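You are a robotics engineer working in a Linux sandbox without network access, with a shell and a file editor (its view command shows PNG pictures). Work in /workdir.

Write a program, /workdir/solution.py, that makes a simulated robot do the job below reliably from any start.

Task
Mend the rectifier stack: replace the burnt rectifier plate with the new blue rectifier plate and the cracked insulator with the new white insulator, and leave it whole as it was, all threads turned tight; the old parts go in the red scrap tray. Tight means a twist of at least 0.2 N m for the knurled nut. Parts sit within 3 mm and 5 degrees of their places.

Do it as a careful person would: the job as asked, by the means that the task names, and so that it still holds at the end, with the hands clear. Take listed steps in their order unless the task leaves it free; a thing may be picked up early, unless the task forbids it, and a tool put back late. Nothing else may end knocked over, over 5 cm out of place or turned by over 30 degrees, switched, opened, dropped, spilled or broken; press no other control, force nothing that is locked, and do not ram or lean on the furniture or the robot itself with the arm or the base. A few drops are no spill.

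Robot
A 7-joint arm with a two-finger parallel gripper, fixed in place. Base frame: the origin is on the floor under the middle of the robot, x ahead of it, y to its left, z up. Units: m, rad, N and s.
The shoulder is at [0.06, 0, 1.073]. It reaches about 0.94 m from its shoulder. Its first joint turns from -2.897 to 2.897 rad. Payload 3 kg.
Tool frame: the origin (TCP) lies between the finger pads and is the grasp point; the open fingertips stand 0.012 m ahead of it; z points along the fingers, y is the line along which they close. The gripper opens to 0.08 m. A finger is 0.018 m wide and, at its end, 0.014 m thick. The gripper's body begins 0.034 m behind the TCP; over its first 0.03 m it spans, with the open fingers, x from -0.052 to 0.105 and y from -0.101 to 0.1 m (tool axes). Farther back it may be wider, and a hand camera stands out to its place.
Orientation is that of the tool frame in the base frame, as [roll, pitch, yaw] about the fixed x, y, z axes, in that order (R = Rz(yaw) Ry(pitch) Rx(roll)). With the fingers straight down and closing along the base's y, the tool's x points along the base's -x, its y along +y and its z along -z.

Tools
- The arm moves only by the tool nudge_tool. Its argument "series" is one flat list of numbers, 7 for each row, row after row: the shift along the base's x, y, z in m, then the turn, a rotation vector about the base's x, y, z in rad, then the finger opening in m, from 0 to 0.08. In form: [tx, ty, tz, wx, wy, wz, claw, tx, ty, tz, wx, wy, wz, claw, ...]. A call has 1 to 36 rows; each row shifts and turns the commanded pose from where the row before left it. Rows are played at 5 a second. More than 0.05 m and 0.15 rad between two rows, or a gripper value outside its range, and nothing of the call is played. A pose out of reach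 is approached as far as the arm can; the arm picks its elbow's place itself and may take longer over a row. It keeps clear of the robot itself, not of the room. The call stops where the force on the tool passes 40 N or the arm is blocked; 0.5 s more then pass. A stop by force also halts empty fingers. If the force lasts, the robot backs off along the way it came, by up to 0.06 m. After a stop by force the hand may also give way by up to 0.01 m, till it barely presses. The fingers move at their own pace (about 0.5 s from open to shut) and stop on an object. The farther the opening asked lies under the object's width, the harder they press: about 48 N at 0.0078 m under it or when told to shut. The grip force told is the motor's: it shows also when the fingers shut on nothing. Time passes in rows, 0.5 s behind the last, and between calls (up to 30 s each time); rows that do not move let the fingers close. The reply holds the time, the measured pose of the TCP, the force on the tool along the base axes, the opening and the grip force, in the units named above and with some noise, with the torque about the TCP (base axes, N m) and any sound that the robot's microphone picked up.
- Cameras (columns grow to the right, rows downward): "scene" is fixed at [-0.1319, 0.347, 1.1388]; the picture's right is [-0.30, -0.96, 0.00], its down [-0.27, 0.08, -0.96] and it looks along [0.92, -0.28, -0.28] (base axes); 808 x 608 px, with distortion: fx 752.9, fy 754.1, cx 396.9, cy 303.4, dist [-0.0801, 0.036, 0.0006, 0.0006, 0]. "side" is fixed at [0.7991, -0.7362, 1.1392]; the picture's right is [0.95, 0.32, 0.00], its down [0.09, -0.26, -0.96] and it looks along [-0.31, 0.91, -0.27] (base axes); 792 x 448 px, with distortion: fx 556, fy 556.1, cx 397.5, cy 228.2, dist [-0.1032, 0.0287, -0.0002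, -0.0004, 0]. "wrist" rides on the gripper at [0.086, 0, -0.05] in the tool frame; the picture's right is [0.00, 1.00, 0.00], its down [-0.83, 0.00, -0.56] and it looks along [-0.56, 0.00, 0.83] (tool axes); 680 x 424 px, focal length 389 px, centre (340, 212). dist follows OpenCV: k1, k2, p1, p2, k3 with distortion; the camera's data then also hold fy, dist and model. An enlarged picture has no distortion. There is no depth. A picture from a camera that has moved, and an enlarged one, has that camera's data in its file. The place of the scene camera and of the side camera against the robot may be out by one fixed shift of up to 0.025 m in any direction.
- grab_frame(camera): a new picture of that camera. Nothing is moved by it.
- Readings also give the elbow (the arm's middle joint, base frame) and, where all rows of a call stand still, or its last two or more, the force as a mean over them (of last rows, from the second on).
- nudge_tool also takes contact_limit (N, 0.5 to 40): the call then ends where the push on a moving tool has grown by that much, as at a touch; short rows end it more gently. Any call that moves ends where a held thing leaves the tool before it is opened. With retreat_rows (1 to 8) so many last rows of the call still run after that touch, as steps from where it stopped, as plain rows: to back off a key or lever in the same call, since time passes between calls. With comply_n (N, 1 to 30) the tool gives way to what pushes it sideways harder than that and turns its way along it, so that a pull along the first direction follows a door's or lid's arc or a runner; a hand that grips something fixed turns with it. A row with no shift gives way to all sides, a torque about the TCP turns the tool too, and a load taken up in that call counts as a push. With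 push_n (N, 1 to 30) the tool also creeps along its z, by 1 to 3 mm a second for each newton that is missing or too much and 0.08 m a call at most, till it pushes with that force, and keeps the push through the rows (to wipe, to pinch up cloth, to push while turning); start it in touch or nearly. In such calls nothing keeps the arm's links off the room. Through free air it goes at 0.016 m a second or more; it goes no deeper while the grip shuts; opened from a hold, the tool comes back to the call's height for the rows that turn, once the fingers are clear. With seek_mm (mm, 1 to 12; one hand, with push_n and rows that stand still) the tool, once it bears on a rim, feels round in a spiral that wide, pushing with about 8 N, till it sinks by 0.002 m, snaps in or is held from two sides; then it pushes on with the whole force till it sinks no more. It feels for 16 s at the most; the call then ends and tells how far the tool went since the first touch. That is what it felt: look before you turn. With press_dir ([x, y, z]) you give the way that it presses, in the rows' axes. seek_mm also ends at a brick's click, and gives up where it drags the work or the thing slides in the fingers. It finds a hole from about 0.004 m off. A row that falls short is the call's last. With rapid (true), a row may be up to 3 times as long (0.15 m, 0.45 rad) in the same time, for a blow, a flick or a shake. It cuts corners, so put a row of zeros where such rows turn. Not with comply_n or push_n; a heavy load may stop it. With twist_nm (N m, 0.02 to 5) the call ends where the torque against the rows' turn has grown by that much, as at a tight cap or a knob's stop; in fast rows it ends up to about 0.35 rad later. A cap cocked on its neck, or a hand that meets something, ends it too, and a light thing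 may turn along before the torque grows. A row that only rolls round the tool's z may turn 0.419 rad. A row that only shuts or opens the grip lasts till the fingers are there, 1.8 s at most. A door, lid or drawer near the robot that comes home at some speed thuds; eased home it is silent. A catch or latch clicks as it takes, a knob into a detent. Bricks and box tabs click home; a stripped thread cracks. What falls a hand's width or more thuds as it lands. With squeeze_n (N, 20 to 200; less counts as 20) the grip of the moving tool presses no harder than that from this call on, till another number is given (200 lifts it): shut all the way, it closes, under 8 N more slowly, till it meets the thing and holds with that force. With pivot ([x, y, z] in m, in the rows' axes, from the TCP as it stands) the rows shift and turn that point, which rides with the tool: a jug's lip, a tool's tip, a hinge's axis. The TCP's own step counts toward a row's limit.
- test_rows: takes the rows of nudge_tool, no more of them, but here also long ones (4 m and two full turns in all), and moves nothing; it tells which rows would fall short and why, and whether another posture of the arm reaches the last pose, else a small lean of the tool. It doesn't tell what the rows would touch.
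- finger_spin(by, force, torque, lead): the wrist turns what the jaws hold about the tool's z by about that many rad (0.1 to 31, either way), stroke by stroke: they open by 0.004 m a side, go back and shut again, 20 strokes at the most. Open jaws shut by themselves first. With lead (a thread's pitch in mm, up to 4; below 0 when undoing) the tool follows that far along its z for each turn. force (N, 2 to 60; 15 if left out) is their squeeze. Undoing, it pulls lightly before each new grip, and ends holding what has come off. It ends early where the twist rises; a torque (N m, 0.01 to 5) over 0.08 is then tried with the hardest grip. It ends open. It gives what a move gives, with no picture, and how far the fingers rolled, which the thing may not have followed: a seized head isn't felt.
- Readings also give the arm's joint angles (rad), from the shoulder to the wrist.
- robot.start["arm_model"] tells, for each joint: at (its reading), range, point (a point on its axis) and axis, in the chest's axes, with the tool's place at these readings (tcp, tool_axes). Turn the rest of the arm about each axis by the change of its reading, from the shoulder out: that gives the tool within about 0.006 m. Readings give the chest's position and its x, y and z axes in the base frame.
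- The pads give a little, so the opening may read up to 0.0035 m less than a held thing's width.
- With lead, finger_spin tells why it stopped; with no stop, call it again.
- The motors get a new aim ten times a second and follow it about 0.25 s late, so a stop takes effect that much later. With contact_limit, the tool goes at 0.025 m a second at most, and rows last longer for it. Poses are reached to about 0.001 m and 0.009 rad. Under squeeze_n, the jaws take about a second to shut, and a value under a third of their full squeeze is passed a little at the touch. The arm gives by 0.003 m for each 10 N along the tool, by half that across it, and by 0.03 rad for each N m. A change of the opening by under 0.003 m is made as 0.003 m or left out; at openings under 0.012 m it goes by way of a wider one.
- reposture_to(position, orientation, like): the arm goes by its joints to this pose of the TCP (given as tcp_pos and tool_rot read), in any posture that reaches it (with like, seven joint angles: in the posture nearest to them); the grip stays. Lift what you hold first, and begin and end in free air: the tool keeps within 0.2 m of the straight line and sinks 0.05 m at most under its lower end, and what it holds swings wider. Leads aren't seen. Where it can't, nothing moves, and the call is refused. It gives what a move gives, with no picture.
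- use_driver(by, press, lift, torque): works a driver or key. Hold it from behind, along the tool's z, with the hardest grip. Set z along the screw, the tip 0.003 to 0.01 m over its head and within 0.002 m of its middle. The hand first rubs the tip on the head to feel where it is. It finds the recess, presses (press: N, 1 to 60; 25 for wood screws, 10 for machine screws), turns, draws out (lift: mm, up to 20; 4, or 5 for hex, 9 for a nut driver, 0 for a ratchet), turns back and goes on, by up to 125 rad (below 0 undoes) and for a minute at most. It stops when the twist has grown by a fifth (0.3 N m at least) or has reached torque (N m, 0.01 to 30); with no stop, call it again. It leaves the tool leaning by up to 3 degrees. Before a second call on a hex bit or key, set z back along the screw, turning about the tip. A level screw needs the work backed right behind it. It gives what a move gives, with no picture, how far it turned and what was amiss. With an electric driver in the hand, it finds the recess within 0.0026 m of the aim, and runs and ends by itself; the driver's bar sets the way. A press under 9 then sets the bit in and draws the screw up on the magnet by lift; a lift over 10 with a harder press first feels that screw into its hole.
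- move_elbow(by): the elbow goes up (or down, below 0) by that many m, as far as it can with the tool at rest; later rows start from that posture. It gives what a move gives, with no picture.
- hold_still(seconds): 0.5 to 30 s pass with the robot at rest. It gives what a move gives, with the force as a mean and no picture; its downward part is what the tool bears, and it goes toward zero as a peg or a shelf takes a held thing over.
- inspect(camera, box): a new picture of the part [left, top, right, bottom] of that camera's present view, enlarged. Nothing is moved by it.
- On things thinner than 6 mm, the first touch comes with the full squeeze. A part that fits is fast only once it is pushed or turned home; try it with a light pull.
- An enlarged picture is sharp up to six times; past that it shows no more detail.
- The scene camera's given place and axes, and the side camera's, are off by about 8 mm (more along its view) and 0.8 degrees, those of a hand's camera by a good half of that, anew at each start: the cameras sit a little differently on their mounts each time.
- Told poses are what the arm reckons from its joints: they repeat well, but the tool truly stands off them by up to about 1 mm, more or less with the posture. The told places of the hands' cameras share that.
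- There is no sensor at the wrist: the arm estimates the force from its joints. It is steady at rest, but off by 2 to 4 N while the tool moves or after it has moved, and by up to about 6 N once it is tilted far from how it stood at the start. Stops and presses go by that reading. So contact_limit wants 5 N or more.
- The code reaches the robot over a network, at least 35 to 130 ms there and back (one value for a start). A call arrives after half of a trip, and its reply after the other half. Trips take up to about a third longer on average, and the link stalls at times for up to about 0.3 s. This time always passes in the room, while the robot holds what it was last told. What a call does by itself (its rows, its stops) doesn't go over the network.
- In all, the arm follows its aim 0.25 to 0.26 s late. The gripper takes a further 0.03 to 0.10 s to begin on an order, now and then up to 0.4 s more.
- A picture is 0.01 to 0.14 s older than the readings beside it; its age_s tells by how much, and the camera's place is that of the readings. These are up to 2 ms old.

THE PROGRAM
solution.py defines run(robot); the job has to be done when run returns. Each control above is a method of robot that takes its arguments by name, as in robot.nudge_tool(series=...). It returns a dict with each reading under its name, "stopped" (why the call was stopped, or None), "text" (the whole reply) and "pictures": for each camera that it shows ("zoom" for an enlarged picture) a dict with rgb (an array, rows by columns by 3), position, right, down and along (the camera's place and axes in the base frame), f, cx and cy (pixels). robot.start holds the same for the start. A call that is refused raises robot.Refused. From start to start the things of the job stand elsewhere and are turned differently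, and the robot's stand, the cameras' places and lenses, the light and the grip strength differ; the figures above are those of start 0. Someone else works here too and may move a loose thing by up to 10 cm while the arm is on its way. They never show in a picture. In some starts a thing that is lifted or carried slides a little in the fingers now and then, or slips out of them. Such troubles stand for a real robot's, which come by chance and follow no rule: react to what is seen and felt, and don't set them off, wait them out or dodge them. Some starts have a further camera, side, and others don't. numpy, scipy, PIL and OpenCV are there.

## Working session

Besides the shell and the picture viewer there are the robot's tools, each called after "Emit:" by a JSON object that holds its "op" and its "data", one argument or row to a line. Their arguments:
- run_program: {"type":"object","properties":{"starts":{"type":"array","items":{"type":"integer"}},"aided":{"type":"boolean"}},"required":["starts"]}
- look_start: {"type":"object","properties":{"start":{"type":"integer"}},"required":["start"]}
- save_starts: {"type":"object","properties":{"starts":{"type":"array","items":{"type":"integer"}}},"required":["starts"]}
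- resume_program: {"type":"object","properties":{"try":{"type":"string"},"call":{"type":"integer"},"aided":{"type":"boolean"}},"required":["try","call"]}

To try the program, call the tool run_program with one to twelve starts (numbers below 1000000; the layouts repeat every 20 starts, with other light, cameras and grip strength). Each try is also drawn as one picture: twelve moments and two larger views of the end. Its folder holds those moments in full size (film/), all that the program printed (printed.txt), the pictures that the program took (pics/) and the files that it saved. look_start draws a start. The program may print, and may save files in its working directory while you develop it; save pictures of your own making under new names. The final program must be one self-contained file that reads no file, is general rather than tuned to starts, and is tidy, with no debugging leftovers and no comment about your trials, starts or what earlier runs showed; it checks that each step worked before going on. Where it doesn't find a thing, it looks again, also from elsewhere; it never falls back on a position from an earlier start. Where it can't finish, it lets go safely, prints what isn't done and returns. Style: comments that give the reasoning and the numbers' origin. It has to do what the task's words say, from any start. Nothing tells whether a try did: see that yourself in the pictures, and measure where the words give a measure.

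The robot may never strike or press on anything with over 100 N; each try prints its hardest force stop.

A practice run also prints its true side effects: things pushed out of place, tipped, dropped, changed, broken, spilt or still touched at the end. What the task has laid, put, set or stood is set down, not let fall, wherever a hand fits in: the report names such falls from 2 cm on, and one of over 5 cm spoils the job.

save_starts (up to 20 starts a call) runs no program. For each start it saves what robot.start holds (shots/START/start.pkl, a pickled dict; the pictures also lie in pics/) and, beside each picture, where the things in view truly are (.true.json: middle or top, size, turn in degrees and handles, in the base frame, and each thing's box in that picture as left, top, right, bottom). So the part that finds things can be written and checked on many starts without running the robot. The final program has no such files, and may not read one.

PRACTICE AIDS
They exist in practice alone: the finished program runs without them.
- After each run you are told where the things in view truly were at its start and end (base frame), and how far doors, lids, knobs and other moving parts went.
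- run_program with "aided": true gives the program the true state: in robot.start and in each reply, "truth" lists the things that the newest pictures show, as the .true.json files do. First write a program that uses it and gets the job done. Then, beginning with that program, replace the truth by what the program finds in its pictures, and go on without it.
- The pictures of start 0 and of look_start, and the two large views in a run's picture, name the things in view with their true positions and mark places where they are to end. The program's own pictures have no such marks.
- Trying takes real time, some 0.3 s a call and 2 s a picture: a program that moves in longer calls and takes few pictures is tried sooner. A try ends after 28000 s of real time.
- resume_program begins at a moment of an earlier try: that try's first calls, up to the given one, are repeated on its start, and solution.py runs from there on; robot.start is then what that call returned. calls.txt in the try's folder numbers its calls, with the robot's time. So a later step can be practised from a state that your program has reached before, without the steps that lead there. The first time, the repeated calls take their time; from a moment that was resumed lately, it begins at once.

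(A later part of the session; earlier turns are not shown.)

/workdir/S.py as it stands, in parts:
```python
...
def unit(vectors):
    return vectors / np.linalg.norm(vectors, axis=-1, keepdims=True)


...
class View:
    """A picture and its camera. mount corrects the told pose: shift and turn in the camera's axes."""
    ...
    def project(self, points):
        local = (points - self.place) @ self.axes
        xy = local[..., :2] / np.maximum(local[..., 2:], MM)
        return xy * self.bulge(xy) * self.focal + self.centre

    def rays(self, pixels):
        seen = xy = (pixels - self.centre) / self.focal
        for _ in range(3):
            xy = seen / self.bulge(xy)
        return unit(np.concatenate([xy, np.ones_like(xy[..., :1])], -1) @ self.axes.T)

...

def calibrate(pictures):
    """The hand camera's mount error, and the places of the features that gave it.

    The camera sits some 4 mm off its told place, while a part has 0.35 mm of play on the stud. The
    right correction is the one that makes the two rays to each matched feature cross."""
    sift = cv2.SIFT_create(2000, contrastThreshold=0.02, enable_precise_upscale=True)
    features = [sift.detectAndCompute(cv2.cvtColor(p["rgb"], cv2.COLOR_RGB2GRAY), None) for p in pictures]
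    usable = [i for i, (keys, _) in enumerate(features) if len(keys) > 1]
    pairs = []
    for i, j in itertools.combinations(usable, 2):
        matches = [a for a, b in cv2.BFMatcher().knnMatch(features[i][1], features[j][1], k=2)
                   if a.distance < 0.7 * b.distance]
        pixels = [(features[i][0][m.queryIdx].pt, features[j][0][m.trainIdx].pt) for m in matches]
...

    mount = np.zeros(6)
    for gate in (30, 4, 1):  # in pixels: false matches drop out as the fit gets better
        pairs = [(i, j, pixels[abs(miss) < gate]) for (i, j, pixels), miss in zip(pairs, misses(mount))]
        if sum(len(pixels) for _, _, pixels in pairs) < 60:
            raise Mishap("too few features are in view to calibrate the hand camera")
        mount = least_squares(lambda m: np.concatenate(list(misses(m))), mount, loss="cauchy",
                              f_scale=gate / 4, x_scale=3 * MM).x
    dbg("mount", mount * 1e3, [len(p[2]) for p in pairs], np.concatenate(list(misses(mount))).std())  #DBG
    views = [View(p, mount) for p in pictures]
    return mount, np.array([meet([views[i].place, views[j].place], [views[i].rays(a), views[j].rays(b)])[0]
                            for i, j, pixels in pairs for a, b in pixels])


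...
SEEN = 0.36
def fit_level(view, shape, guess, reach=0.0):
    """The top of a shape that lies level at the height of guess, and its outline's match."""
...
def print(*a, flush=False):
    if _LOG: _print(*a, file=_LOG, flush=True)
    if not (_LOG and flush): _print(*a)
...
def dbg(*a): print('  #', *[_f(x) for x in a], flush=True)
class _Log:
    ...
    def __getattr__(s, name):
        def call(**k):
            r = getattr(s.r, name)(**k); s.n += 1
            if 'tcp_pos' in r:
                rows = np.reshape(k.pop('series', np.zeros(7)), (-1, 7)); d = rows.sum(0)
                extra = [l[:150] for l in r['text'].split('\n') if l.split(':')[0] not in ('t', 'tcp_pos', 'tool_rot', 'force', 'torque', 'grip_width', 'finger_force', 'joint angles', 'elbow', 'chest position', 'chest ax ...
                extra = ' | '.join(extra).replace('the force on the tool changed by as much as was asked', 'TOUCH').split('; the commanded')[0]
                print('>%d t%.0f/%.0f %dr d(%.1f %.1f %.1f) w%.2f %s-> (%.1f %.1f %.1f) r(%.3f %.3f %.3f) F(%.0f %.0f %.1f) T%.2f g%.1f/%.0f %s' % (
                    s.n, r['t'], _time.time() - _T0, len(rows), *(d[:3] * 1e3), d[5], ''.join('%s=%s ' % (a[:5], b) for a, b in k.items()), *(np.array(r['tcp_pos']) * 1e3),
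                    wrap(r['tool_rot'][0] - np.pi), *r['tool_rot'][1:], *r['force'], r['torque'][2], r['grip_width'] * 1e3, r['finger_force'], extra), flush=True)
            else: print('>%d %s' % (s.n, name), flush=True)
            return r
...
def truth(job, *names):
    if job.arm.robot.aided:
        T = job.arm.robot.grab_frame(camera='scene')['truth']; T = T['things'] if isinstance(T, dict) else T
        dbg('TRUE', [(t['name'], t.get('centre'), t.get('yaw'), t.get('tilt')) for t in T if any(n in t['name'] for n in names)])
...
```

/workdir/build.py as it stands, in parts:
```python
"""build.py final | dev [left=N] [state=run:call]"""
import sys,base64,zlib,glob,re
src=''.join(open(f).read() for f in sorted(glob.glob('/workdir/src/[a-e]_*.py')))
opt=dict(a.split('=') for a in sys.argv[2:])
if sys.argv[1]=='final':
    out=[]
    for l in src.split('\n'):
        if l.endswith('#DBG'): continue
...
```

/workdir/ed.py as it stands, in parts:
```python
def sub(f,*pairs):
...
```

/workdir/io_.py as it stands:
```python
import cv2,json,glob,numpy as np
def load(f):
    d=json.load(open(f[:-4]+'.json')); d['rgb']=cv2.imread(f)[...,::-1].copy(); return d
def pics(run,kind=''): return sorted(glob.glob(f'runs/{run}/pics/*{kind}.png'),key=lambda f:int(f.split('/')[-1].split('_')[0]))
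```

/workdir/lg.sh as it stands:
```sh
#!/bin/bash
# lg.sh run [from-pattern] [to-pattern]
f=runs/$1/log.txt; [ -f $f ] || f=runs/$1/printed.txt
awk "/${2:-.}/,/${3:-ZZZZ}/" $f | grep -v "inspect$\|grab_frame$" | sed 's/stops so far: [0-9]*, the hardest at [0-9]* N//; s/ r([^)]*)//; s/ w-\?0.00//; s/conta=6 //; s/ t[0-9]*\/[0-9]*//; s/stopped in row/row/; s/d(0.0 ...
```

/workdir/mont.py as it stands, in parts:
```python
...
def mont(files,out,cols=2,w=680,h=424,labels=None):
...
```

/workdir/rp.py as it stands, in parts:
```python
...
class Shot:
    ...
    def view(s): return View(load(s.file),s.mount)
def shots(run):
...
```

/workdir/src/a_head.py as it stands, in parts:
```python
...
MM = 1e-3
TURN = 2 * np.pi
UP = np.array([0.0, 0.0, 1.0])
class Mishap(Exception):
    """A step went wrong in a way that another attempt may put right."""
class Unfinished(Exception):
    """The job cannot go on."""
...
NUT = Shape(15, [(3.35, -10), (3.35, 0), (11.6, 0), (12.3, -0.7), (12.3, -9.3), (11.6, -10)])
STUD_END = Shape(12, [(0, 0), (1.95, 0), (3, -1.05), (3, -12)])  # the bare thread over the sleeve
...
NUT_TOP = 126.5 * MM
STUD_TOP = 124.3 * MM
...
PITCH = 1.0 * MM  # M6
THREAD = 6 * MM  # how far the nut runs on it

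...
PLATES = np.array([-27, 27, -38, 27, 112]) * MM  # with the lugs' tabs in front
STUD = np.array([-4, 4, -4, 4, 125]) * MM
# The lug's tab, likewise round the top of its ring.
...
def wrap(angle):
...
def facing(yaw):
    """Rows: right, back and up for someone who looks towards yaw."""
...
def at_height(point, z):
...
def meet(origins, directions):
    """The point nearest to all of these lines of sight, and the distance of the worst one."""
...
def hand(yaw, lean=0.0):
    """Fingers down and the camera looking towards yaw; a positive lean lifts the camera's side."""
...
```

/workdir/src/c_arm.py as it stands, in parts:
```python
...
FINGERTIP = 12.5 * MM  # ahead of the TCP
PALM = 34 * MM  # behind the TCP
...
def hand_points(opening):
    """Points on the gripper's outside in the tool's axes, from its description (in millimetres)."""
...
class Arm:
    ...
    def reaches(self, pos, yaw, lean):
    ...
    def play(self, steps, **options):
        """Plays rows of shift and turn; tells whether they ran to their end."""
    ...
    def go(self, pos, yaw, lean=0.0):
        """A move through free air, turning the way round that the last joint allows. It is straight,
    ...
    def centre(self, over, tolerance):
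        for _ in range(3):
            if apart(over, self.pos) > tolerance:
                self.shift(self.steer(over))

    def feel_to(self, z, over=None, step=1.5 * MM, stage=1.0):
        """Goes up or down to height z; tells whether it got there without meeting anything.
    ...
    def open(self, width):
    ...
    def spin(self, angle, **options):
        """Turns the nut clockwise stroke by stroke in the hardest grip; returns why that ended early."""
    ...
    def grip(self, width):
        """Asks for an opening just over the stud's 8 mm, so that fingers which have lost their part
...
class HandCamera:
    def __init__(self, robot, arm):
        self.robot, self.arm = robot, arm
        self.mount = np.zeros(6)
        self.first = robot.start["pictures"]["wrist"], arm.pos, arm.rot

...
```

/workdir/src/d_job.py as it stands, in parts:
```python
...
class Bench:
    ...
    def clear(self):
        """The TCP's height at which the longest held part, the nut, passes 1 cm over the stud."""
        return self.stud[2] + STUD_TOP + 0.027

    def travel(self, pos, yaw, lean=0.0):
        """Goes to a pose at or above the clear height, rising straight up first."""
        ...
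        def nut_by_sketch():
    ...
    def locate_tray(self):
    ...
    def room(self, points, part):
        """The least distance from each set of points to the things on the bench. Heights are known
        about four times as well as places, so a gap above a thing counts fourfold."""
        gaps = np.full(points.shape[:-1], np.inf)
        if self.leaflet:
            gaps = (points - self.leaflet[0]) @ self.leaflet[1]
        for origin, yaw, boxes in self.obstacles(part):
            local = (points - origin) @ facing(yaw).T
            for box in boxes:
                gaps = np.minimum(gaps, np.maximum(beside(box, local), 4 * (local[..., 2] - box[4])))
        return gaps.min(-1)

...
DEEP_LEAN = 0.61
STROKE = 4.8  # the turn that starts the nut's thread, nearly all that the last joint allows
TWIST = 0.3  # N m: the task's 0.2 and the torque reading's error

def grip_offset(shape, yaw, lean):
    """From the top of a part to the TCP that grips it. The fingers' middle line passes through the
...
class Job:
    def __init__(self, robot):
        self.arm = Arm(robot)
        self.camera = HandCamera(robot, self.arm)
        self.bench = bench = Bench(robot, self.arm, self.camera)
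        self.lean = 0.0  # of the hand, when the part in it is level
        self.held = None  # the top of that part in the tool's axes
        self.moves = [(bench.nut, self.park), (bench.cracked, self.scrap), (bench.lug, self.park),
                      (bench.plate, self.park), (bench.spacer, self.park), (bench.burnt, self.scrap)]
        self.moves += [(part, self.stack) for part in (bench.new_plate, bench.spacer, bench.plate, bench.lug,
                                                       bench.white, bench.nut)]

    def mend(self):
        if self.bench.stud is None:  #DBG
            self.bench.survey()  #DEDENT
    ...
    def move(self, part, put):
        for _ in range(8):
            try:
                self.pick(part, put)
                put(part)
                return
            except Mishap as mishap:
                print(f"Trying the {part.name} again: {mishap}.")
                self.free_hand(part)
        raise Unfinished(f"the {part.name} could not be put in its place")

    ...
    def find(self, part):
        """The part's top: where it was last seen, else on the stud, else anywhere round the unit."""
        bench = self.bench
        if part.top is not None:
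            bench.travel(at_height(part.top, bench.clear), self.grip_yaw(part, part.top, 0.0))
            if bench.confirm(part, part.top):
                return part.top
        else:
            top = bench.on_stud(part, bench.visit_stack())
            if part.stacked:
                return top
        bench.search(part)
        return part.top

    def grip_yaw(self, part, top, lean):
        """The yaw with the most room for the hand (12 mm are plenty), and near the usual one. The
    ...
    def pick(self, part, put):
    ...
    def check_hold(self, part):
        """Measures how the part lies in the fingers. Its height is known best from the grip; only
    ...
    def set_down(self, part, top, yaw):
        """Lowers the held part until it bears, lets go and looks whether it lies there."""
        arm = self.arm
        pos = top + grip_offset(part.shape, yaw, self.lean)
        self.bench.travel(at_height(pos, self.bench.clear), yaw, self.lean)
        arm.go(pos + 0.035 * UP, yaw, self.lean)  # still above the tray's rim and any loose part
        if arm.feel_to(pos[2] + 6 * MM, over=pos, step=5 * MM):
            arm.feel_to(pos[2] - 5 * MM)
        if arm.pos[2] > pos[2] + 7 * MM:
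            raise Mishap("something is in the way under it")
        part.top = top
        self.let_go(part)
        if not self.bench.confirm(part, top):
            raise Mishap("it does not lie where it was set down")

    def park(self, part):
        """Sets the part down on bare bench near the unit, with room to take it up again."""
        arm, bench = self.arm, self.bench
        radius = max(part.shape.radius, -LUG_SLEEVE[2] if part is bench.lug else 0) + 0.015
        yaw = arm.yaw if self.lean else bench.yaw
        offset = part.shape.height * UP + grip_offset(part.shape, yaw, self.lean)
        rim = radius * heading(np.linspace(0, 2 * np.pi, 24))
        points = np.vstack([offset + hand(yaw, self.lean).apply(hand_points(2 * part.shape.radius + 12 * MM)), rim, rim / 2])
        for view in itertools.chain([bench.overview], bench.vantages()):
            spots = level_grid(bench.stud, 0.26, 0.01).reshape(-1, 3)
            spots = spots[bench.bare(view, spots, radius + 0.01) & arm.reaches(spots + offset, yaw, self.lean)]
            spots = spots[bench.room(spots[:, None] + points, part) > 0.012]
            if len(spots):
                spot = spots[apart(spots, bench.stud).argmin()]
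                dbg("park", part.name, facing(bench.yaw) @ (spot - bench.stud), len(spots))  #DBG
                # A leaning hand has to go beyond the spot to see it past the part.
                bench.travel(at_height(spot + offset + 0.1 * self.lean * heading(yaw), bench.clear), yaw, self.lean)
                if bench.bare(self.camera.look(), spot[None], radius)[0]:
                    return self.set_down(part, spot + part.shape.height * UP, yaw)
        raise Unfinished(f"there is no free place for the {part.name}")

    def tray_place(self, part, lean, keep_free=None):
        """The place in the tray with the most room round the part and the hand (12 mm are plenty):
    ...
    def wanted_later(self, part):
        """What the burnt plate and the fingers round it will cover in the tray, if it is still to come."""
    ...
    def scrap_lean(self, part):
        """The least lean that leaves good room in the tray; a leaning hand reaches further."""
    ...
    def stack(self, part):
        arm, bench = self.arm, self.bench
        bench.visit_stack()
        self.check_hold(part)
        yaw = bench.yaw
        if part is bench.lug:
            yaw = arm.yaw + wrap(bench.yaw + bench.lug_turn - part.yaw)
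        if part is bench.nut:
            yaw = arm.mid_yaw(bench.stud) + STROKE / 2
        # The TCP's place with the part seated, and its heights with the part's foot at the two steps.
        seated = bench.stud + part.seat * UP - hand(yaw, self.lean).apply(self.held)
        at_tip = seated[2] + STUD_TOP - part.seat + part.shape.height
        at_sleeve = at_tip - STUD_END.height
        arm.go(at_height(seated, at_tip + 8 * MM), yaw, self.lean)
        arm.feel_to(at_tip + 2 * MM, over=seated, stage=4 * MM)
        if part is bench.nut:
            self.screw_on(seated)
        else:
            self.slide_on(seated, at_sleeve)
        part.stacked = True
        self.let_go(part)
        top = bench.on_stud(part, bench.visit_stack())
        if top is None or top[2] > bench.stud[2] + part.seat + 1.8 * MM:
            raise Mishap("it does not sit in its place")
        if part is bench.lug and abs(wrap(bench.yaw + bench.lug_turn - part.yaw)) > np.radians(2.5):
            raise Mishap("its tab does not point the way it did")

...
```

```bash
cd /workdir && python - <<'E'
from rp import *
S=[s for s in shots('013_start7') if s.call>176 and ('confirm' in s.notes or 'in hand' in s.notes)]
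T=[s for s in shots('013_start18') if 323<s.call<362 and ('confirm' in s.notes or 'in hand' in s.notes)]
for s in S+T: print(s.call,s.notes.strip().split('\n')[0][2:130])
L=[S[0],S[1],S[4],S[-1],T[0],T[1]]
mont([s.file for s in L],'v/a.png',3,450,280,[str(s.call) for s in L])
E
```

```text
178 confirm knurled nut [0.7423 0.0232 0.7547] [-0.9103 -0.2769 0.0000] 0.5099 [0.1813 -1.1521]
181 confirm knurled nut [0.7472 0.0206 0.7547] [4.92 -2.57 0.00] 0.4006 [0.1530 -1.0439]
185 confirm knurled nut [0.7453 0.0250 0.7547] [-1.90 4.33 0.00] 0.3920 [0.1257 -0.9117]
188 confirm knurled nut [0.7478 0.0224 0.7547] [2.55 -2.53 0.00] 0.4379 [0.1502 -1.0202]
197 in hand knurled nut [-0.4136 0.2453 0.0000] 0.2700 [-0.60 4.35 0.35] tilt -0.3446 0.3540
207 confirm knurled nut [0.7144 -0.0179 0.7547] [2.38 2.15 0.00] 0.4689 [0.1654 -1.0742]
211 confirm knurled nut [0.7144 -0.0178 0.7547] [-0.0350 0.1026 0.0000] 0.4710 [0.1588 -1.0380]
214 confirm knurled nut [0.7138 -0.0187 0.7547] [-0.5683 -0.8920 0.0000] 0.3641 [0.1764 -1.1128]
222 in hand knurled nut [-0.57 1.56 0.00] 0.3537 [-0.48 2.76 -0.75] tilt -0.2110 0.3690
242 confirm knurled nut [0.8010 0.0399 0.7547] [-0.6779 0.1606 0.0000] 0.5329 [-0.0807 -0.5799]
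246 confirm knurled nut [0.8008 0.0379 0.7547] [-0.24 -1.94 0.00] 0.4405 [0.1459 -1.0096]
249 confirm knurled nut [0.7965 0.0381 0.7547] [-4.28 0.23 0.00] 0.4212 [0.1729 -1.1563]
328 in hand knurled nut [-0.18 -1.69 0.00] 0.1054 [-0.37 -0.31 -5.37] tilt -0.6805 0.6867
339 confirm knurled nut [0.6637 0.2212 0.7540] [0.2287 0.7547 0.0000] 0.6822 [0.1940 -1.1262]
342 confirm knurled nut [0.6638 0.2211 0.7540] [0.0955 -0.0587 0.0000] 0.6809 [0.1624 -0.9547]
352 in hand knurled nut [-0.1120 -0.7817 0.0000] 0.5580 [-0.1659 0.5365 -0.7680] tilt -0.5456 0.5821
```

View /workdir/v/a.png

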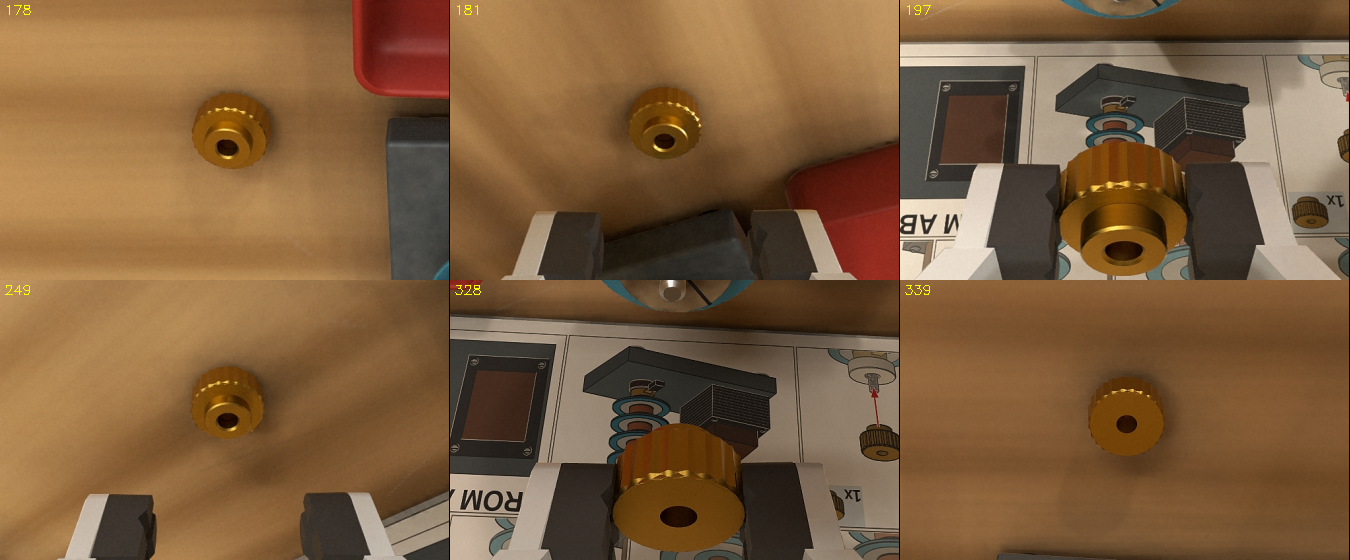

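```bash
cd /workdir && grep -h "# nut \[\|# mount" runs/013_start18/log.txt runs/010_start18/log.txt | cut -c1-170; grep -h "# nut \[" runs/010_start{0,1,2,3,6,7,13}/log.txt | sed -n '2~2p'; grep -h "in hand" runs/010_start{1,3,13}/log.txt | cut -c5-120; grep -h "seek" runs/010*/log.txt | wc -l
```

```text
  # mount [5.02 -0.66 -0.11 -1.33 -5.91 -9.58] [105 25 50 74 72 28 54 102 61 52 29 35 44 57 61] 0.5250
  # nut [0.7439 0.3017 0.8690] 2.00 [0.6955 0.6488 0.6697 0.6412]
  # nut [0.7439 0.3018 0.8690] 2.01 [0.6953 0.6508 0.6707 0.6415]
  # mount [1.79 -2.45 3.82 -0.33 0.60 0.21] [96 29 55 88 70 28 81 89 51 64 21 35 50 56 49] 0.3330
  # nut [0.7457 0.3012 0.8658] 0.4143 [0.6865 0.5454 0.5623 0.5621]
  # nut [0.7458 0.3012 0.8655] 0.3637 [0.6984 0.6444 0.6623 0.6682]
  # mount [4.09 -0.75 1.21 0.30 -5.35 -4.07] [121 35 49 93 71 23 68 96 48 59 30 32 45 44 45] 0.4836
  # nut [0.7445 0.3015 0.8685] 1.21 [0.6872 0.6384 0.6663 0.6275]
  # nut [0.7445 0.3015 0.8684] 1.1852 [0.6903 0.6506 0.6814 0.6461]
  # nut [0.7113 0.1237 0.8662] 0.3999 [0.6703 0.5887 0.6744 0.5968]
  # nut [0.4643 0.6391 0.8666] 0.2479 [0.6499 0.6172 0.6713 0.6115]
  # nut [0.6749 0.1588 0.8662] 0.2042 [0.6912 0.5935 0.6487 0.6409]
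  # nut [0.6384 0.1951 0.8666] 0.6336 [0.7547 0.6096 0.6755 0.6357]
  # nut [0.8162 0.2306 0.8649] 0.3684 [0.7241 0.6261 0.6435 0.6340]
  # nut [0.7107 0.1242 0.8668] 0.3939 [0.7255 0.6344 0.6999 0.6915]
  # nut [0.4657 0.6402 0.8673] 0.7784 [0.7389 0.6155 0.6734 0.6639]
in hand new blue plate [0.40 -2.11 0.00] 0.3953 [0.45 0.07 -1.53] tilt -0.0719 0.6571
in hand copper spacer [-0.0450 0.0696 0.0000] 0.6635 [0.0382 1.0439 -0.6353] tilt -0.3106 0.6777
in hand upper blue plate [-1.98 0.46 0.00] 0.6083 [-1.93 1.40 -0.68] tilt -0.1219 0.6852
in hand red terminal lug [-0.8221 0.3237 0.0000] 0.6199 [-0.76 2.14 -1.22] tilt -0.3288 0.6589
lug yaw in hand 0.3970 0.5050
in hand white insulator [-0.3072 -0.4639 0.0000] 0.5312 [-0.1592 0.7458 -0.8762] tilt 0.1724 0.6170
in hand knurled nut [0.6126 -0.3068 0.0000] 0.6379 [0.6495 0.4120 -0.4296] tilt -0.3259 0.6475
in hand knurled nut [-0.0600 -0.0619 0.0000] 0.6507 [-0.0450 0.2911 -0.1503] tilt -0.7352 0.6551
in hand new blue plate [-1.52 -1.48 0.00] 0.3651 [-1.69 1.77 -2.23] tilt 0.0138 0.7493
in hand copper spacer [-0.7034 -0.6262 0.0000] 0.5242 [-0.75 1.99 -2.04] tilt -0.6674 0.6394
in hand upper blue plate [-1.75 -1.98 0.00] 0.3921 [-1.76 0.80 -1.92] tilt 0.0761 0.7620
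in hand red terminal lug [-1.40 -1.27 0.00] 0.5098 [-1.41 1.42 -2.03] tilt -0.5972 0.5861
lug yaw in hand 0.6026 0.4680
in hand white insulator [-2.03 -1.69 0.00] 0.3278 [-1.97 1.97 -2.60] tilt 0.0941 0.6097
in hand knurled nut [-1.85 -1.02 0.00] 0.5749 [-2.07 0.98 -1.40] tilt -0.1004 0.6515
in hand new blue plate [0.4104 -0.8623 0.0000] 0.6175 [0.3058 0.6141 -1.1051] tilt -0.1700 0.7669
in hand copper spacer [0.7759 -1.0178 0.0000] 0.6110 [0.7019 0.0661 -0.8523] tilt -0.3269 0.6422
in hand upper blue plate [0.8822 -0.3472 0.0000] 0.6478 [0.7901 0.7410 -0.8999] tilt -0.1083 0.7675
in hand red terminal lug [0.8167 -0.7139 0.0000] 0.5403 [0.73 1.55 -1.71] tilt -0.6051 0.5858
lug yaw in hand -0.2175 0.4679
in hand white insulator [0.45 -1.70 0.00] 0.4741 [0.39 0.37 -1.70] tilt 0.0676 0.6408
in hand knurled nut [1.05 1.31 0.00] 0.6818 [1.0564 1.0821 0.1799] tilt -0.1828 0.6869
6
```

```bash
cd /workdir && python build.py dev out=S.py && cat > t12.py <<'E'
from rp import *
import S as M
def prs(pictures):
    sift = cv2.SIFT_create(2000, contrastThreshold=0.02, enable_precise_upscale=True)
    features = [sift.detectAndCompute(cv2.cvtColor(p["rgb"], cv2.COLOR_RGB2GRAY), None) for p in pictures]; pairs=[]
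    for i, j in itertools.combinations(range(len(pictures)), 2):
        matches = [a for a, b in cv2.BFMatcher().knnMatch(features[i][1], features[j][1], k=2) if a.distance < 0.7 * b.distance]
        pairs.append((i, j, np.reshape([(features[i][0][m.queryIdx].pt, features[j][0][m.trainIdx].pt) for m in matches], (-1, 2, 2))))
    return pairs
def misses(pictures,pairs,mount):
    views = [View(p, mount) for p in pictures]
    for i, j, pixels in pairs:
        a, b = views[i].rays(pixels[:, 0]), views[j].rays(pixels[:, 1])
        normals = np.cross([a, b], unit(views[j].place - views[i].place))
        yield views[i].focal[0] * (normals[0] * b).sum(1) / np.sqrt((normals ** 2).sum((0, 2)))
if __name__=='__main__':
  good=np.array([1.79,-2.45,3.82,-0.33,0.60,0.21])*1e-3
  for run,k in (('013_start18',0),('013_start18',6),('010_start18',0)):
    P=[load(s.file) for s in shots(run) if 'wrist' in s.file][k:k+6]; pairs=prs(P)
    print(run,[p.get('age_s') for p in P])
    print(' '.join('%d%d:%.1f/%.1f'%(i,j,np.median(m[abs(m)<5]),np.median(abs(m[abs(m)<5]))) for (i,j,_),m in zip(pairs,misses(P,pairs,good))))
E
python t12.py; W=130 ./lg.sh 013_start18 . "mount" | head -14;  W=130 ./lg.sh 013_start18 "Looking" "mount" | head -12
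```

```text
1324 lines
013_start18 [0.106, 0.098, 0.103, 0.084, 0.088, 0.103]
01:0.8/0.8 02:-0.1/0.3 03:0.1/0.2 04:0.8/0.8 05:-0.5/0.6 12:0.6/0.6 13:-0.4/0.6 14:0.6/0.6 15:0.2/0.3 23:0.9/0.9 24:0.8/0.8 25:-0.8/0.8 34:-0.2/0.3 35:-0.7/0.7 45:0.5/0.5
013_start18 [0.092, 0.103, 0.111, 0.092, 0.1, 0.082]
01:0.1/0.1 02:-0.3/0.3 03:-0.2/0.2 04:0.2/0.2 05:0.3/0.3 12:0.1/0.2 13:0.1/0.2 14:0.1/0.2 15:0.2/0.2 23:-0.2/0.4 24:-0.0/0.2 25:-0.0/0.2 34:0.1/0.2 35:-0.0/0.1 45:0.1/0.2
010_start18 [0.1, 0.101, 0.1, 0.081, 0.095, 0.086]
01:0.8/0.9 02:0.6/0.6 03:0.3/0.3 04:0.7/0.7 05:-0.4/0.7 12:0.8/0.8 13:-0.2/0.5 14:0.5/0.6 15:0.1/0.2 23:0.5/0.5 24:1.1/1.1 25:-0.2/0.3 34:0.4/0.5 35:-0.7/0.7 45:0.1/0.2
  # glimpse [0.7590 0.3024 0.8253] 0.6901
>2 8r d(285.8 117.8 9.1) w0.21 -> (644.9 278.2 1073.2) F(-1 0 -0.2) T-0.14 g80.0/0 
  # spot [0.7550 0.3012 0.8253] 0.7387
>4 9r d(68.9 -85.9 -0.3) w1.00 -> (713.9 192.5 1072.1) F(-1 -0 -0.7) T-0.02 g80.0/0 
  # spot [0.7497 0.3079 0.8253] 0.7828
  # sketch [0.7468 0.2995 0.8380] 0.0001
>6 11r d(3.9 133.0 -117.9) w1.20 -> (718.2 326.0 954.4) F(0 0 -1.1) T0.02 g80.0/0 
>9 8r d(28.6 -26.5 -0.2) w-0.80 -> (747.5 299.2 954.9) F(-1 0 -0.6) T-0.08 g80.0/0 
>12 8r d(-32.0 -32.7 -0.7) w-0.79 -> (715.4 265.3 954.3) F(-0 1 -0.5) T0.09 g80.0/0 
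>15 9r d(31.4 34.2 -0.1) w-0.90 -> (746.9 300.1 954.1) F(-0 -2 -0.2) T-0.20 g80.0/0 
  # mount [5.02 -0.66 -0.11 -1.33 -5.91 -9.58] [105 25 50 74 72 28 54 102 61 52 29 35 44 57 61] 0.5250
  # sketch [0.7450 0.3016 0.8376] 0.0012
  # nut [0.7439 0.3017 0.8690] 2.00 [0.6955 0.6488 0.6697 0.6412]
  # nut [0.7439 0.3018 0.8690] 2.01 [0.6953 0.6508 0.6707 0.6415]
Looking for the stack again: the nut does not show clearly.
  # glimpse [0.8481 0.2863 0.8053] 0.5932
>19 4r d(-27.3 -33.1 118.8) w0.23 -> (719.4 266.9 1073.1) F(-0 -0 -0.1) T-0.04 g80.0/0 
  # spot [0.7426 0.3008 0.8453] 0.6843
>21 9r d(-12.6 -62.5 -0.2) w1.07 -> (707.2 204.3 1073.1) F(-0 0 -0.2) T-0.17 g80.0/0 
  # spot [0.7474 0.3113 0.8253] 0.7752
  # sketch [0.7435 0.3012 0.8419] 0.0003
>23 11r d(7.2 122.8 -115.0) w1.20 -> (715.1 328.7 957.7) F(0 1 -1.0) T0.05 g80.0/0 
>26 8r d(28.4 -27.5 0.4) w-0.80 -> (743.6 300.8 957.9) F(-1 1 -0.2) T0.00 g80.0/0 
>29 8r d(-31.3 -32.8 0.2) w-0.80 -> (712.5 268.2 958.4) F(1 -0 -0.7) T0.22 g80.0/0 
>32 9r d(31.0 33.0 -0.3) w-0.90 -> (743.1 301.8 957.9) F(-0 -1 -0.1) T-0.16 g80.0/0 
  # mount [1.79 -2.45 3.82 -0.33 0.60 0.21] [96 29 55 88 70 28 81 89 51 64 21 35 50 56 49] 0.3330
```

```bash
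cd /workdir && cat > t13.py <<'E'
from t12 import *
M.dbg=lambda *a:None
TR={0:(710.7,123.7),7:(710.7,123.7),1:(465,640),13:(465,640),2:(675.3,159.1),3:(640,194.5),6:(816.7,229.8),18:(746,300.5),11:(604.6,159.1)}
E={}
for run in ['010_start%d'%i for i in (0,1,2,3,6,7,13,18)]+['013_start18','009_start11']:
    Sh=shots(run); P=[load(s.file) for s in Sh if 'wrist' in s.file][:6]; Z=[load(s.file) for s in Sh if 'zoom' in s.file][:4]; pairs=prs(P)
    true=np.array([*TR[int(run.split('start')[1])],866.5])*1e-3
    m0,_=calibrate(P); cu=[View(p,m0) for p in Z]; px=[v.project(fit_level(v,NUT,true,.008)[0]) for v in cu]
    pairs=[(i,j,p[abs(m)<1.5]) for (i,j,p),m in zip(pairs,misses(P,pairs,m0))]
    def nut(m):
        cu=[View(p,m) for p in Z]; r=[v.rays(p) for v,p in zip(cu,px)]; top,miss=meet([v.place for v in cu],r)
        return top,miss,np.concatenate([389*(unit(top-v.place)-x) for v,x in zip(cu,r)])
    o=run[4:]
    for w in (0,3,6,12):
        m=least_squares(lambda m:np.concatenate([*misses(P,pairs,m),w*nut(m)[2]]),m0,x_scale=.003).x
        top,miss,_=nut(m); o+=' | %s %.1f'%(np.round((top-true)*1e3,1),miss*1e3); E.setdefault(w,[]).append(top-true)
    print(o)
for w in E: print(w,np.sqrt(np.mean(np.square(E[w]),0))*1e3)
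E
python t13.py
```

```text
start0 | [ 0.5  0.  -0.2] 0.4 | [ 0.6 -0.  -0.3] 0.4 | [ 0.7 -0.  -0.2] 0.3 | [ 0.7 -0.  -0.2] 0.3
start1 | [-0.8 -0.9  0.1] 0.2 | [-0.7 -0.9  0. ] 0.2 | [-0.7 -0.9 -0.2] 0.2 | [-0.6 -0.9 -0.4] 0.2
start2 | [-0.4 -0.3 -0.2] 0.2 | [-0.4 -0.3 -0.3] 0.2 | [-0.4 -0.3 -0.4] 0.2 | [-0.3 -0.3 -0.4] 0.2
start3 | [-1.6  0.6  0.1] 0.7 | [-1.3  0.5 -0.2] 0.2 | [-1.2  0.4 -0.5] 0.1 | [-1.1  0.4 -0.6] 0.1
start6 | [-0.5  0.9 -1.4] 0.4 | [-0.6  0.9 -1.1] 0.3 | [-0.7  1.  -0.7] 0.2 | [-0.7  1.  -0.3] 0.1
start7 | [-0.1  0.5  0.5] 0.4 | [-0.1  0.5  0.3] 0.2 | [-0.1  0.5 -0. ] 0.2 | [-0.1  0.4 -0.3] 0.1
start13 | [0.6 0.2 0.6] 0.6 | [0.5 0.1 0.4] 0.4 | [0.5 0.1 0.1] 0.3 | [ 0.6  0.1 -0.2] 0.2
start18 | [-1.5  1.   1.6] 1.2 | [-0.9  0.9  1.1] 0.4 | [-0.7  0.8  0.8] 0.2 | [-0.6  0.8  0.6] 0.1
start18 | [-1.9  1.1  1.3] 1.7 | [-0.9  0.9  0.4] 0.4 | [-0.8  0.8  0.2] 0.2 | [-0.7  0.8  0. ] 0.1
start11 | [0.  1.2 0.5] 0.3 | [0.  1.1 0.3] 0.2 | [0.1 1.1 0.1] 0.2 | [0.1 1.1 0.1] 0.2
0 [0.99 0.77 0.85]
3 [0.71 0.71 0.56]
6 [0.65 0.69 0.41]
12 [0.63 0.68 0.36]
```

```bash
cd /workdir && cat > /tmp/e.py <<'E'
import sys; sys.path.insert(0,'/workdir')
from ed import sub
sub('b_vision.py',
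'def calibrate(pictures):','def calibrate(pictures, marks):',
'''right correction is the one that makes the two rays to each matched feature cross."""''',
'''right correction is the one that makes the two rays to each matched feature cross. Far features
    hardly tell a shift from a turn, so marks, pairs of a picture and the pixel of one near point,
    count tenfold."""''',
'''    mount = np.zeros(6)
    for gate''','''    def mark_misses(mount):
        views = [View(picture, mount) for picture, _ in marks]
        rays = np.array([view.rays(pixel) for view, (_, pixel) in zip(views, marks)])
        places = np.array([view.place for view in views])
        return 10 * pictures[0]["f"] * (unit(meet(places, rays)[0] - places) - rays)

    mount = np.zeros(6)
    for gate''',
'''    dbg("mount", mount * 1e3, [len(p[2]) for p in pairs],''','''    if marks:
        mount = least_squares(lambda m: np.concatenate([*misses(m), *mark_misses(m)]), mount, x_scale=3 * MM).x
    dbg("mount", mount * 1e3,''')
sub('d_job.py',
'''        self.camera.mount, features = calibrate(…        self.stud = top - NUT_TOP * UP''',
'''        marks = []
        for reach in (0.012, 0.005):
            self.camera.mount, features = calibrate([view.picture for view in views], marks)
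            views, close_ups = ([View(v.picture, self.camera.mount) for v in some] for some in (views, close_ups))
            fits = [fit_level(view, NUT, top if marks else nut_by_sketch(), reach) for view in close_ups]
            marks = [(view.picture, view.project(point)) for view, (point, _) in zip(close_ups, fits)]
            top, miss = meet([v.place for v in close_ups], [p - v.place for v, (p, _) in zip(close_ups, fits)])
            dbg("nut", top, miss * 1e3, [f[1] for f in fits])  #DBG
            if miss > 3 * MM or np.median([match for _, match in fits]) < SEEN:
                raise Mishap("the nut does not show clearly")
''',
'''passes 1 cm over the stud."""
        return self.stud[2] + STUD_TOP + 0.027''','''passes over the stud even after
        it has slid down to the fingertips."""
        return self.stud[2] + STUD_TOP + FINGERTIP + NUT.height + 5 * MM''',
'''        gaps = np.full(points.shape[:-1], np.inf)
        if self.leaflet:
            gaps = (points - self.leaflet[0]) @ self.leaflet[1]
''','''        gaps = np.where(points[..., 2] < self.stud[2] - MM, -np.inf, np.inf)
        if self.leaflet:
            gaps = np.minimum(gaps, (points - self.leaflet[0]) @ self.leaflet[1])
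''',
'''                self.pick(part, put)
                put(part)
                return
''','''                self.pick(part, put)
                if put != self.stack or not self.lean:
                    return put(part)
                self.park(part)  # it lay too cramped for an upright grip
''',
'''            bench.travel(at_height(part.top, bench.clear), self.grip_yaw(part, part.top, 0.0))''',
'''            bench.travel(at_height(part.top, bench.clear), self.grip_pose(part, part.top, LEANS)[0])''',
'''    def grip_yaw(self…    def pick(''',
'''    def grip_pose(self, part, top, leans):
        """The yaw and lean with the most room for the hand (12 mm are plenty), and near the usual
        ones. The fingers stay clear of the lug's tab while it points within 0.55 rad of the camera."""
        usual, span = (part.yaw, 0.55) if part is self.bench.lug else (self.bench.yaw, np.pi)
        points = hand_points(2 * part.shape.radius + 12 * MM)
        options = []
        for turn, lean in itertools.product(np.linspace(-span, span, 49), leans):
            yaw = usual + turn
            pos = top + grip_offset(part.shape, yaw, lean)
            if self.arm.reaches(pos, yaw, lean):
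                room = self.bench.room(pos + hand(yaw, lean).apply(points), part)
                if room > 2 * MM:
                    options.append((min(room, 12 * MM) - MM * abs(turn) - 12 * MM * abs(lean), yaw, lean))
        if not options:
            raise Unfinished(f"the hand cannot get at the {part.name}")
        dbg("grip pose", part.name, max(options)[0] * 1e3, wrap(max(options)[1] - usual), max(options)[2])  #DBG
        return max(options)[1:]

''',
'''        self.lean = 0.0
        if put == self.scrap:…        offset = grip_offset(part.shape, yaw, self.lean)
        arm.claw''',
'''        lean = 0.0
        if put == self.scrap:
            bench.locate_tray()
            lean = self.scrap_lean(part)
        top = self.find(part)
        if part.stacked and top[2] + grip_offset(part.shape, 0, 0)[2] + PALM < bench.stud[2] + STUD_TOP - 2 * MM:
            lean = DEEP_LEAN
        yaw, self.lean = self.grip_pose(part, top, lean)
''',
'''    def grip_pose(self, part, top, leans):''','''    def grip_pose(self, part, top, wanted_lean):''',
'''        for turn, lean in itertools.product(np.linspace(-span, span, 49), leans):''',
'''        for turn, lean in itertools.product(np.linspace(-span, span, 49), [wanted_lean] if part.stacked else LEANS):''',
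'12 * MM * abs(lean), yaw','12 * MM * abs(lean - wanted_lean), yaw',
'part.top, LEANS)[0]','part.top, 0.0)[0]',
'''STROKE = 4.8  # the turn that starts the nut's thread, nearly all that the last joint allows
''','''LEANS = DEEP_LEAN * np.array([-0.5, 0, 0.5, 1, 1.25])
''',
'yaw = arm.yaw if self.lean else bench.yaw','yaw = arm.yaw if self.lean or part is bench.nut else bench.yaw',
'''        if arm.feel_to(pos[2] + 6 * MM, over=pos, step=5 * MM):
            arm.feel_to(pos[2] - 5 * MM)
        if arm.pos[2] > pos[2] + 7 * MM:
''','''        if arm.feel_to(pos[2] + 6 * MM, over=pos, step=5 * MM):
            arm.feel_to(pos[2] - 5 * MM)
        if arm.pos[2] > pos[2] + FINGERTIP:  # more than it can have slid down in the fingers
''',
'''        self.check_hold(part)
        yaw = bench.yaw…        if part is bench.nut:
            self.screw_on''',
'''        for height in (bench.clear, None):
            self.check_hold(part)
            yaw = arm.yaw + wrap(bench.yaw + bench.lug_turn - part.yaw) if part is bench.lug else bench.yaw
            seated = bench.stud + part.seat * UP - hand(yaw, self.lean).apply(self.held)  # the TCP's place
            if abs(wrap(yaw - arm.yaw)) < 0.05:
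                break
            arm.go(arm.pos, yaw, self.lean)
        # The TCP's heights with the part's foot at the stud's two steps.
        at_tip = seated[2] + STUD_TOP - part.seat + part.shape.height
        at_sleeve = at_tip - STUD_END.height
        arm.go(at_height(seated, at_tip + 12 * MM), yaw, self.lean)
        if not arm.feel_to(at_tip + 2 * MM, over=seated, stage=5 * MM):
            raise Mishap("it meets the stud too early")
''',
'for height in (bench.clear, None):','for _ in range(2):',
'''        for _ in range(3):
            self.arm.spin(-4 * TURN)
            if self.arm.reading["grip_width"] < 2 * NUT.radius + MM:
                return
''','''        turned = 0.0
        while turned < 1.5 * NUT_TURNS * TURN:
            turned += max(self.arm.spin(-2 * TURN), 1.0)
            if self.arm.reading["grip_width"] < 2 * NUT.radius + MM:
                return
''',
'''        """Sets the nut on the stud's end and starts its thread."""…def run(robot):''',
'''        """Sets the nut on the stud's end, where its plain hub holds it, and turns it tight. The last
        stretches are short, as fingers that slip round it for long walk the loose unit away."""
        arm = self.arm
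        started = seated[2] + NUT_TURNS * PITCH + 2.5 * MM
        arm.centre(seated, 0.45 * MM)
        arm.feel_to(seated[2], step=MM)
        if arm.pos[2] > started:
            arm.play([np.zeros(6)] * 3, push_n=6, seek_mm=2)
            if arm.pos[2] > started:
                raise Mishap("it does not go onto the stud")
        self.bench.nut.stacked = True
        dbg("nut left", (arm.pos[2] - seated[2]) * 1e3)  #DBG
        left, reached = NUT_TURNS * TURN, 0
        while reached < 2:  # tight is the full twist twice running
            if left < -1.5 * TURN:
                raise Mishap(f"it does not take a twist of {TWIST} N m")
            left -= max(arm.spin(np.clip(left - TURN / 4, TURN / 3, 2 * TURN), torque=TWIST), 1.0)
            reached = reached + 1 if "torque asked" in (arm.reading["stopped"] or "") else 0
            truth(self, "nut", "red t")  #DBG


''')
sub('a_head.py','THREAD = 6 * MM  # how far the nut runs on it','NUT_TURNS = 6.5  # from the start of its thread to its seat',
'STUD = np.array([-4, 4, -4, 4, 125]) * MM','STUD = np.array([-12, 12, -12, 12, 127]) * MM  # with the nut')
sub('c_arm.py',
'''returns why that ended early."""…    def grip(''','''returns how far it got."""
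        lead = float(np.sign(angle) * PITCH / MM)
        self.reading = self.robot.finger_spin(by=float(angle), force=60, lead=lead, **options)
        self.claw, self.held_width = self.reading["grip_width"], None
        return abs(self.reading["fingers rolled"])

''',
'''    wrist = itertools.product([-52]…    return np.array([*fingers''','''    wrist = [(x, y, z) for x, first in ((-52, -44), (52, -104))
             for y in range(-50, 51, 20) for z in range(first, -220, -20)]
    camera = [(x, y, z) for x, z in ((45, -42), (65, -42), (85, -42), (105, -42), (105, -70)) for y in (-22, 0, 22)]
''')
sub('dbg.py','''            r = getattr(s.r, name)(**k); s.n += 1
''','''            if _time.time() - _T0 > 60 * _MINUTES: raise _Stop
            r = getattr(s.r, name)(**k); s.n += 1
            if name == 'finger_spin':
                k = {'by': round(k['by'], 1)}
                if 'fingers rolled' not in r: print('KEYS', list(r)); r['fingers rolled'] = float(r['text'].split('fingers rolled:')[1].split()[0])
''')
E
python /tmp/e.py; sed -i 's|_LEFT={opt.get(.left.,-1)}|_MINUTES={opt.get("min",85)}\\n&|' build.py; sed -i "s|opt.get(\"min\",85)|opt.get('min',85)|" build.py; python build.py dev out=S.py; grep -n "def pick" -A32 src/d_job.py
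cat > t14.py <<'E'
from S import *
import S as M, pickle, json, glob, time
M.dbg=lambda *a:None
class R: pass
def setup(s):
    r=R(); r.start=pickle.load(open(f'shots/{s}/start.pkl','rb')); j=Job(r); b=j.bench; T=[]
    for k in (s,s+20,s+40):
      for f in glob.glob(f'shots/{k}/pics/*.true.json'):
        d=json.load(open(f)); T+=d['things'] if isinstance(d,dict) else d
    g=lambda n,f=lambda t:1:[t for t in T if t['name']==n and f(t)][0]
    n=g('knurled nut'); b.stud=at_height(n['centre'],.74); b.yaw=np.radians(n['yaw']+90); t=g('scrap'); b.tray=at_height(t['top'],.74),np.radians(t['yaw']+90)
    nn=np.array([0,-.866,.5])@facing(b.yaw); b.leaflet=b.stud-.069*nn,nn
    b.new_plate.top=at_height(g('blue rectifier plate',lambda t:t['centre'][2]<.75)['centre'],.749); b.white.top=at_height(g('white insulator')['centre'],.748)
    return j,b
if __name__=='__main__':
  for s in range(20):
    j,b=setup(s); o='%2d'%s; t0=time.time()
    for p in (b.cracked,b.burnt):
        lean=j.scrap_lean(p) if p is b.cracked else DEEP_LEAN
        y,_=j.grip_pose(p,b.stud+p.seat*UP,lean)
        room,top,yaw=j.tray_place(p,lean,j.wanted_later(p)); p.top=top; p.stacked=False
        o+=' | l%.1f y%.1f room %.0f at %s y%.1f'%(lean,wrap(y-b.yaw),room*1e3,np.round(facing(b.yaw)@(top-b.tray[0])*1e3)[:2],wrap(yaw-b.yaw))
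    for p in (b.new_plate,b.white):
        y,l=j.grip_pose(p,p.top,0.); o+=' | y%.1f l%.1f'%(wrap(y-b.yaw),l); p.top=None
    print(o,'%.0fs'%(time.time()-t0))
E
python t14.py
```

```text
1337 lines
394:    def pick(self, part, put):
395-        arm, bench = self.arm, self.bench
396-        lean = 0.0
397-        if put == self.scrap:
398-            bench.locate_tray()
399-            lean = self.scrap_lean(part)
400-        top = self.find(part)
401-        if part.stacked and top[2] + grip_offset(part.shape, 0, 0)[2] + PALM < bench.stud[2] + STUD_TOP - 2 * MM:
402-            lean = DEEP_LEAN
403-        yaw, self.lean = self.grip_pose(part, top, lean)
404-        offset = grip_offset(part.shape, yaw, self.lean)
405-        arm.claw = 2 * part.shape.radius + 12 * MM
406-        bench.travel(at_height(top + offset, bench.clear + (0.01 if part.stacked else 0)), yaw, self.lean)
407-        if not part.stacked:
408-            # A last look from close by, in case it was moved while the arm was on its way.
409-            arm.go(top + offset + 0.045 * UP, yaw, self.lean)
410-            if not bench.confirm(part, top) or apart(part.top, top) > 4 * MM:
411-                raise Mishap("it is no longer where it was")
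412-            top = part.top
413-            arm.go(top + offset + 0.015 * UP, yaw, self.lean)
414-        pos = top + offset
415-        arm.feel_to(pos[2] + 4 * MM, over=pos, step=4 * MM)
416-        arm.feel_to(pos[2], over=pos)
417-        if arm.pos[2] > pos[2] + 2.5 * MM:
418-            raise Mishap("something is in the fingers' way")
419-        arm.centre(pos, 0.6 * MM)
420-        if part is bench.nut and part.stacked:
421-            self.unscrew()
422-            top = arm.pos - offset
423-        arm.grip(2 * part.shape.radius)
424-        self.held = arm.rot.inv().apply(top - arm.pos)
425-        part.top = None
426-        if part.stacked and not arm.feel_to(bench.clear, step=5 * MM):
 0 | l0.0 y0.0 room 8 at [ -0. -54.] y0.0 | l0.6 y0.0 room 3 at [-6. -0.] y-2.4 | y0.0 l0.0 | y-0.1 l0.0 1s
 1 | l0.0 y0.0 room 2 at [-12. -54.] y0.0 | l0.6 y0.8 room 1 at [ 12. -12.] y2.1 | y0.0 l0.0 | y0.0 l0.0 0s
 2 | l0.0 y0.0 room 1 at [12. 54.] y0.0 | l0.6 y0.0 room 9 at [ -0. -18.] y-1.6 | y0.0 l0.0 | y0.0 l0.0 2s
 3 | l0.0 y0.0 room -1 at [24. 54.] y0.0 | l0.6 y0.0 room 10 at [ -6. -12.] y-1.6 | y0.0 l0.0 | y0.0 l0.0 2s
 4 | l0.3 y0.0 room 2 at [12. 48.] y2.6 | l0.6 y0.5 room 5 at [ -6. -18.] y-1.8 | y0.0 l0.0 | y-1.0 l0.0 1s
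 5 | l0.0 y0.0 room 8 at [-6. 42.] y0.0 | l0.6 y0.0 room 3 at [ -6. -12.] y-2.4 | y0.0 l0.0 | y0.0 l0.0 1s
 6 | l0.3 y1.0 room 4 at [-24. -36.] y1.6 | l0.6 y1.2 room 1 at [12. -6.] y2.1 | y0.0 l0.0 | y0.0 l0.0 0s
 7 | l0.0 y0.0 room 12 at [-25. -17.] y0.0 | l0.6 y0.0 room 4 at [30.  4.] y2.4 | y0.3 l0.0 | y-1.2 l-0.3 2s
 8 | l0.0 y0.0 room 8 at [ -0. -54.] y0.0 | l0.6 y0.0 room 3 at [-6. -0.] y-2.4 | y0.0 l0.0 | y-0.7 l0.0 1s
 9 | l0.0 y0.0 room 8 at [ -0. -54.] y0.0 | l0.6 y0.4 room 3 at [-6. -0.] y-2.4 | y0.0 l0.0 | y2.2 l0.6 1s
10 | l0.0 y0.0 room 7 at [ 6. 54.] y0.0 | l0.6 y0.1 room 5 at [ -6. -18.] y-1.8 | y0.0 l0.0 | y-0.1 l0.0 1s
11 | l0.0 y0.0 room -1 at [24. 54.] y0.0 | l0.6 y0.0 room 10 at [ -6. -12.] y-1.6 | y0.0 l0.0 | y0.0 l0.0 2s
12 | l0.0 y0.0 room 0 at [-6. 54.] y0.0 | l0.6 y0.0 room 9 at [  6. -18.] y-1.6 | y0.0 l0.0 | y-0.1 l0.0 2s
13 | l0.0 y0.0 room 2 at [-12. -54.] y0.0 | l0.6 y0.8 room 1 at [ 12. -12.] y2.1 | y0.7 l0.0 | y0.0 l-0.3 0s
14 | l0.0 y0.0 room 8 at [ -0. -54.] y0.0 | l0.6 y0.0 room 3 at [-6. -0.] y-2.4 | y-0.5 l0.0 | y0.0 l0.0 1s
15 | l0.0 y0.0 room 8 at [ -0. -54.] y0.0 | l0.6 y0.0 room 3 at [-6. -0.] y-2.4 | y-0.4 l0.0 | y0.0 l0.0 1s
16 | l0.0 y0.0 room -1 at [24. 54.] y0.0 | l0.6 y0.0 room 10 at [ -6. -12.] y-1.6 | y0.0 l0.0 | y0.0 l0.0 2s
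17 | l0.0 y0.0 room 1 at [12. 54.] y0.0 | l0.6 y0.0 room 9 at [ -0. -18.] y-1.6 | y0.0 l0.0 | y0.0 l0.0 2s
18 | l0.0 y0.0 room 8 at [ -0. -54.] y0.0 | l0.6 y0.9 room 3 at [-6. -0.] y-2.4 | y0.0 l0.0 | y0.0 l0.0 1s
19 | l0.0 y0.0 room 8 at [ -6. -54.] y0.0 | l0.6 y0.8 room 1 at [12. -6.] y2.1 | y0.0 l0.0 | y0.0 l0.0 1s
```

```bash
cd /workdir && python - <<'E'
from rp import *
S=shots('010_start3'); a=[s for s in S if 'in hand red' in s.notes][0]; z=[s for s in S if 'zoom' in s.file]
b=[s for s in S if 'in hand new' in s.notes][0]
mont([a.file,z[0].file,z[2].file,b.file],'v/a.png',2,600,374)
E
```

```text
(no output)
```

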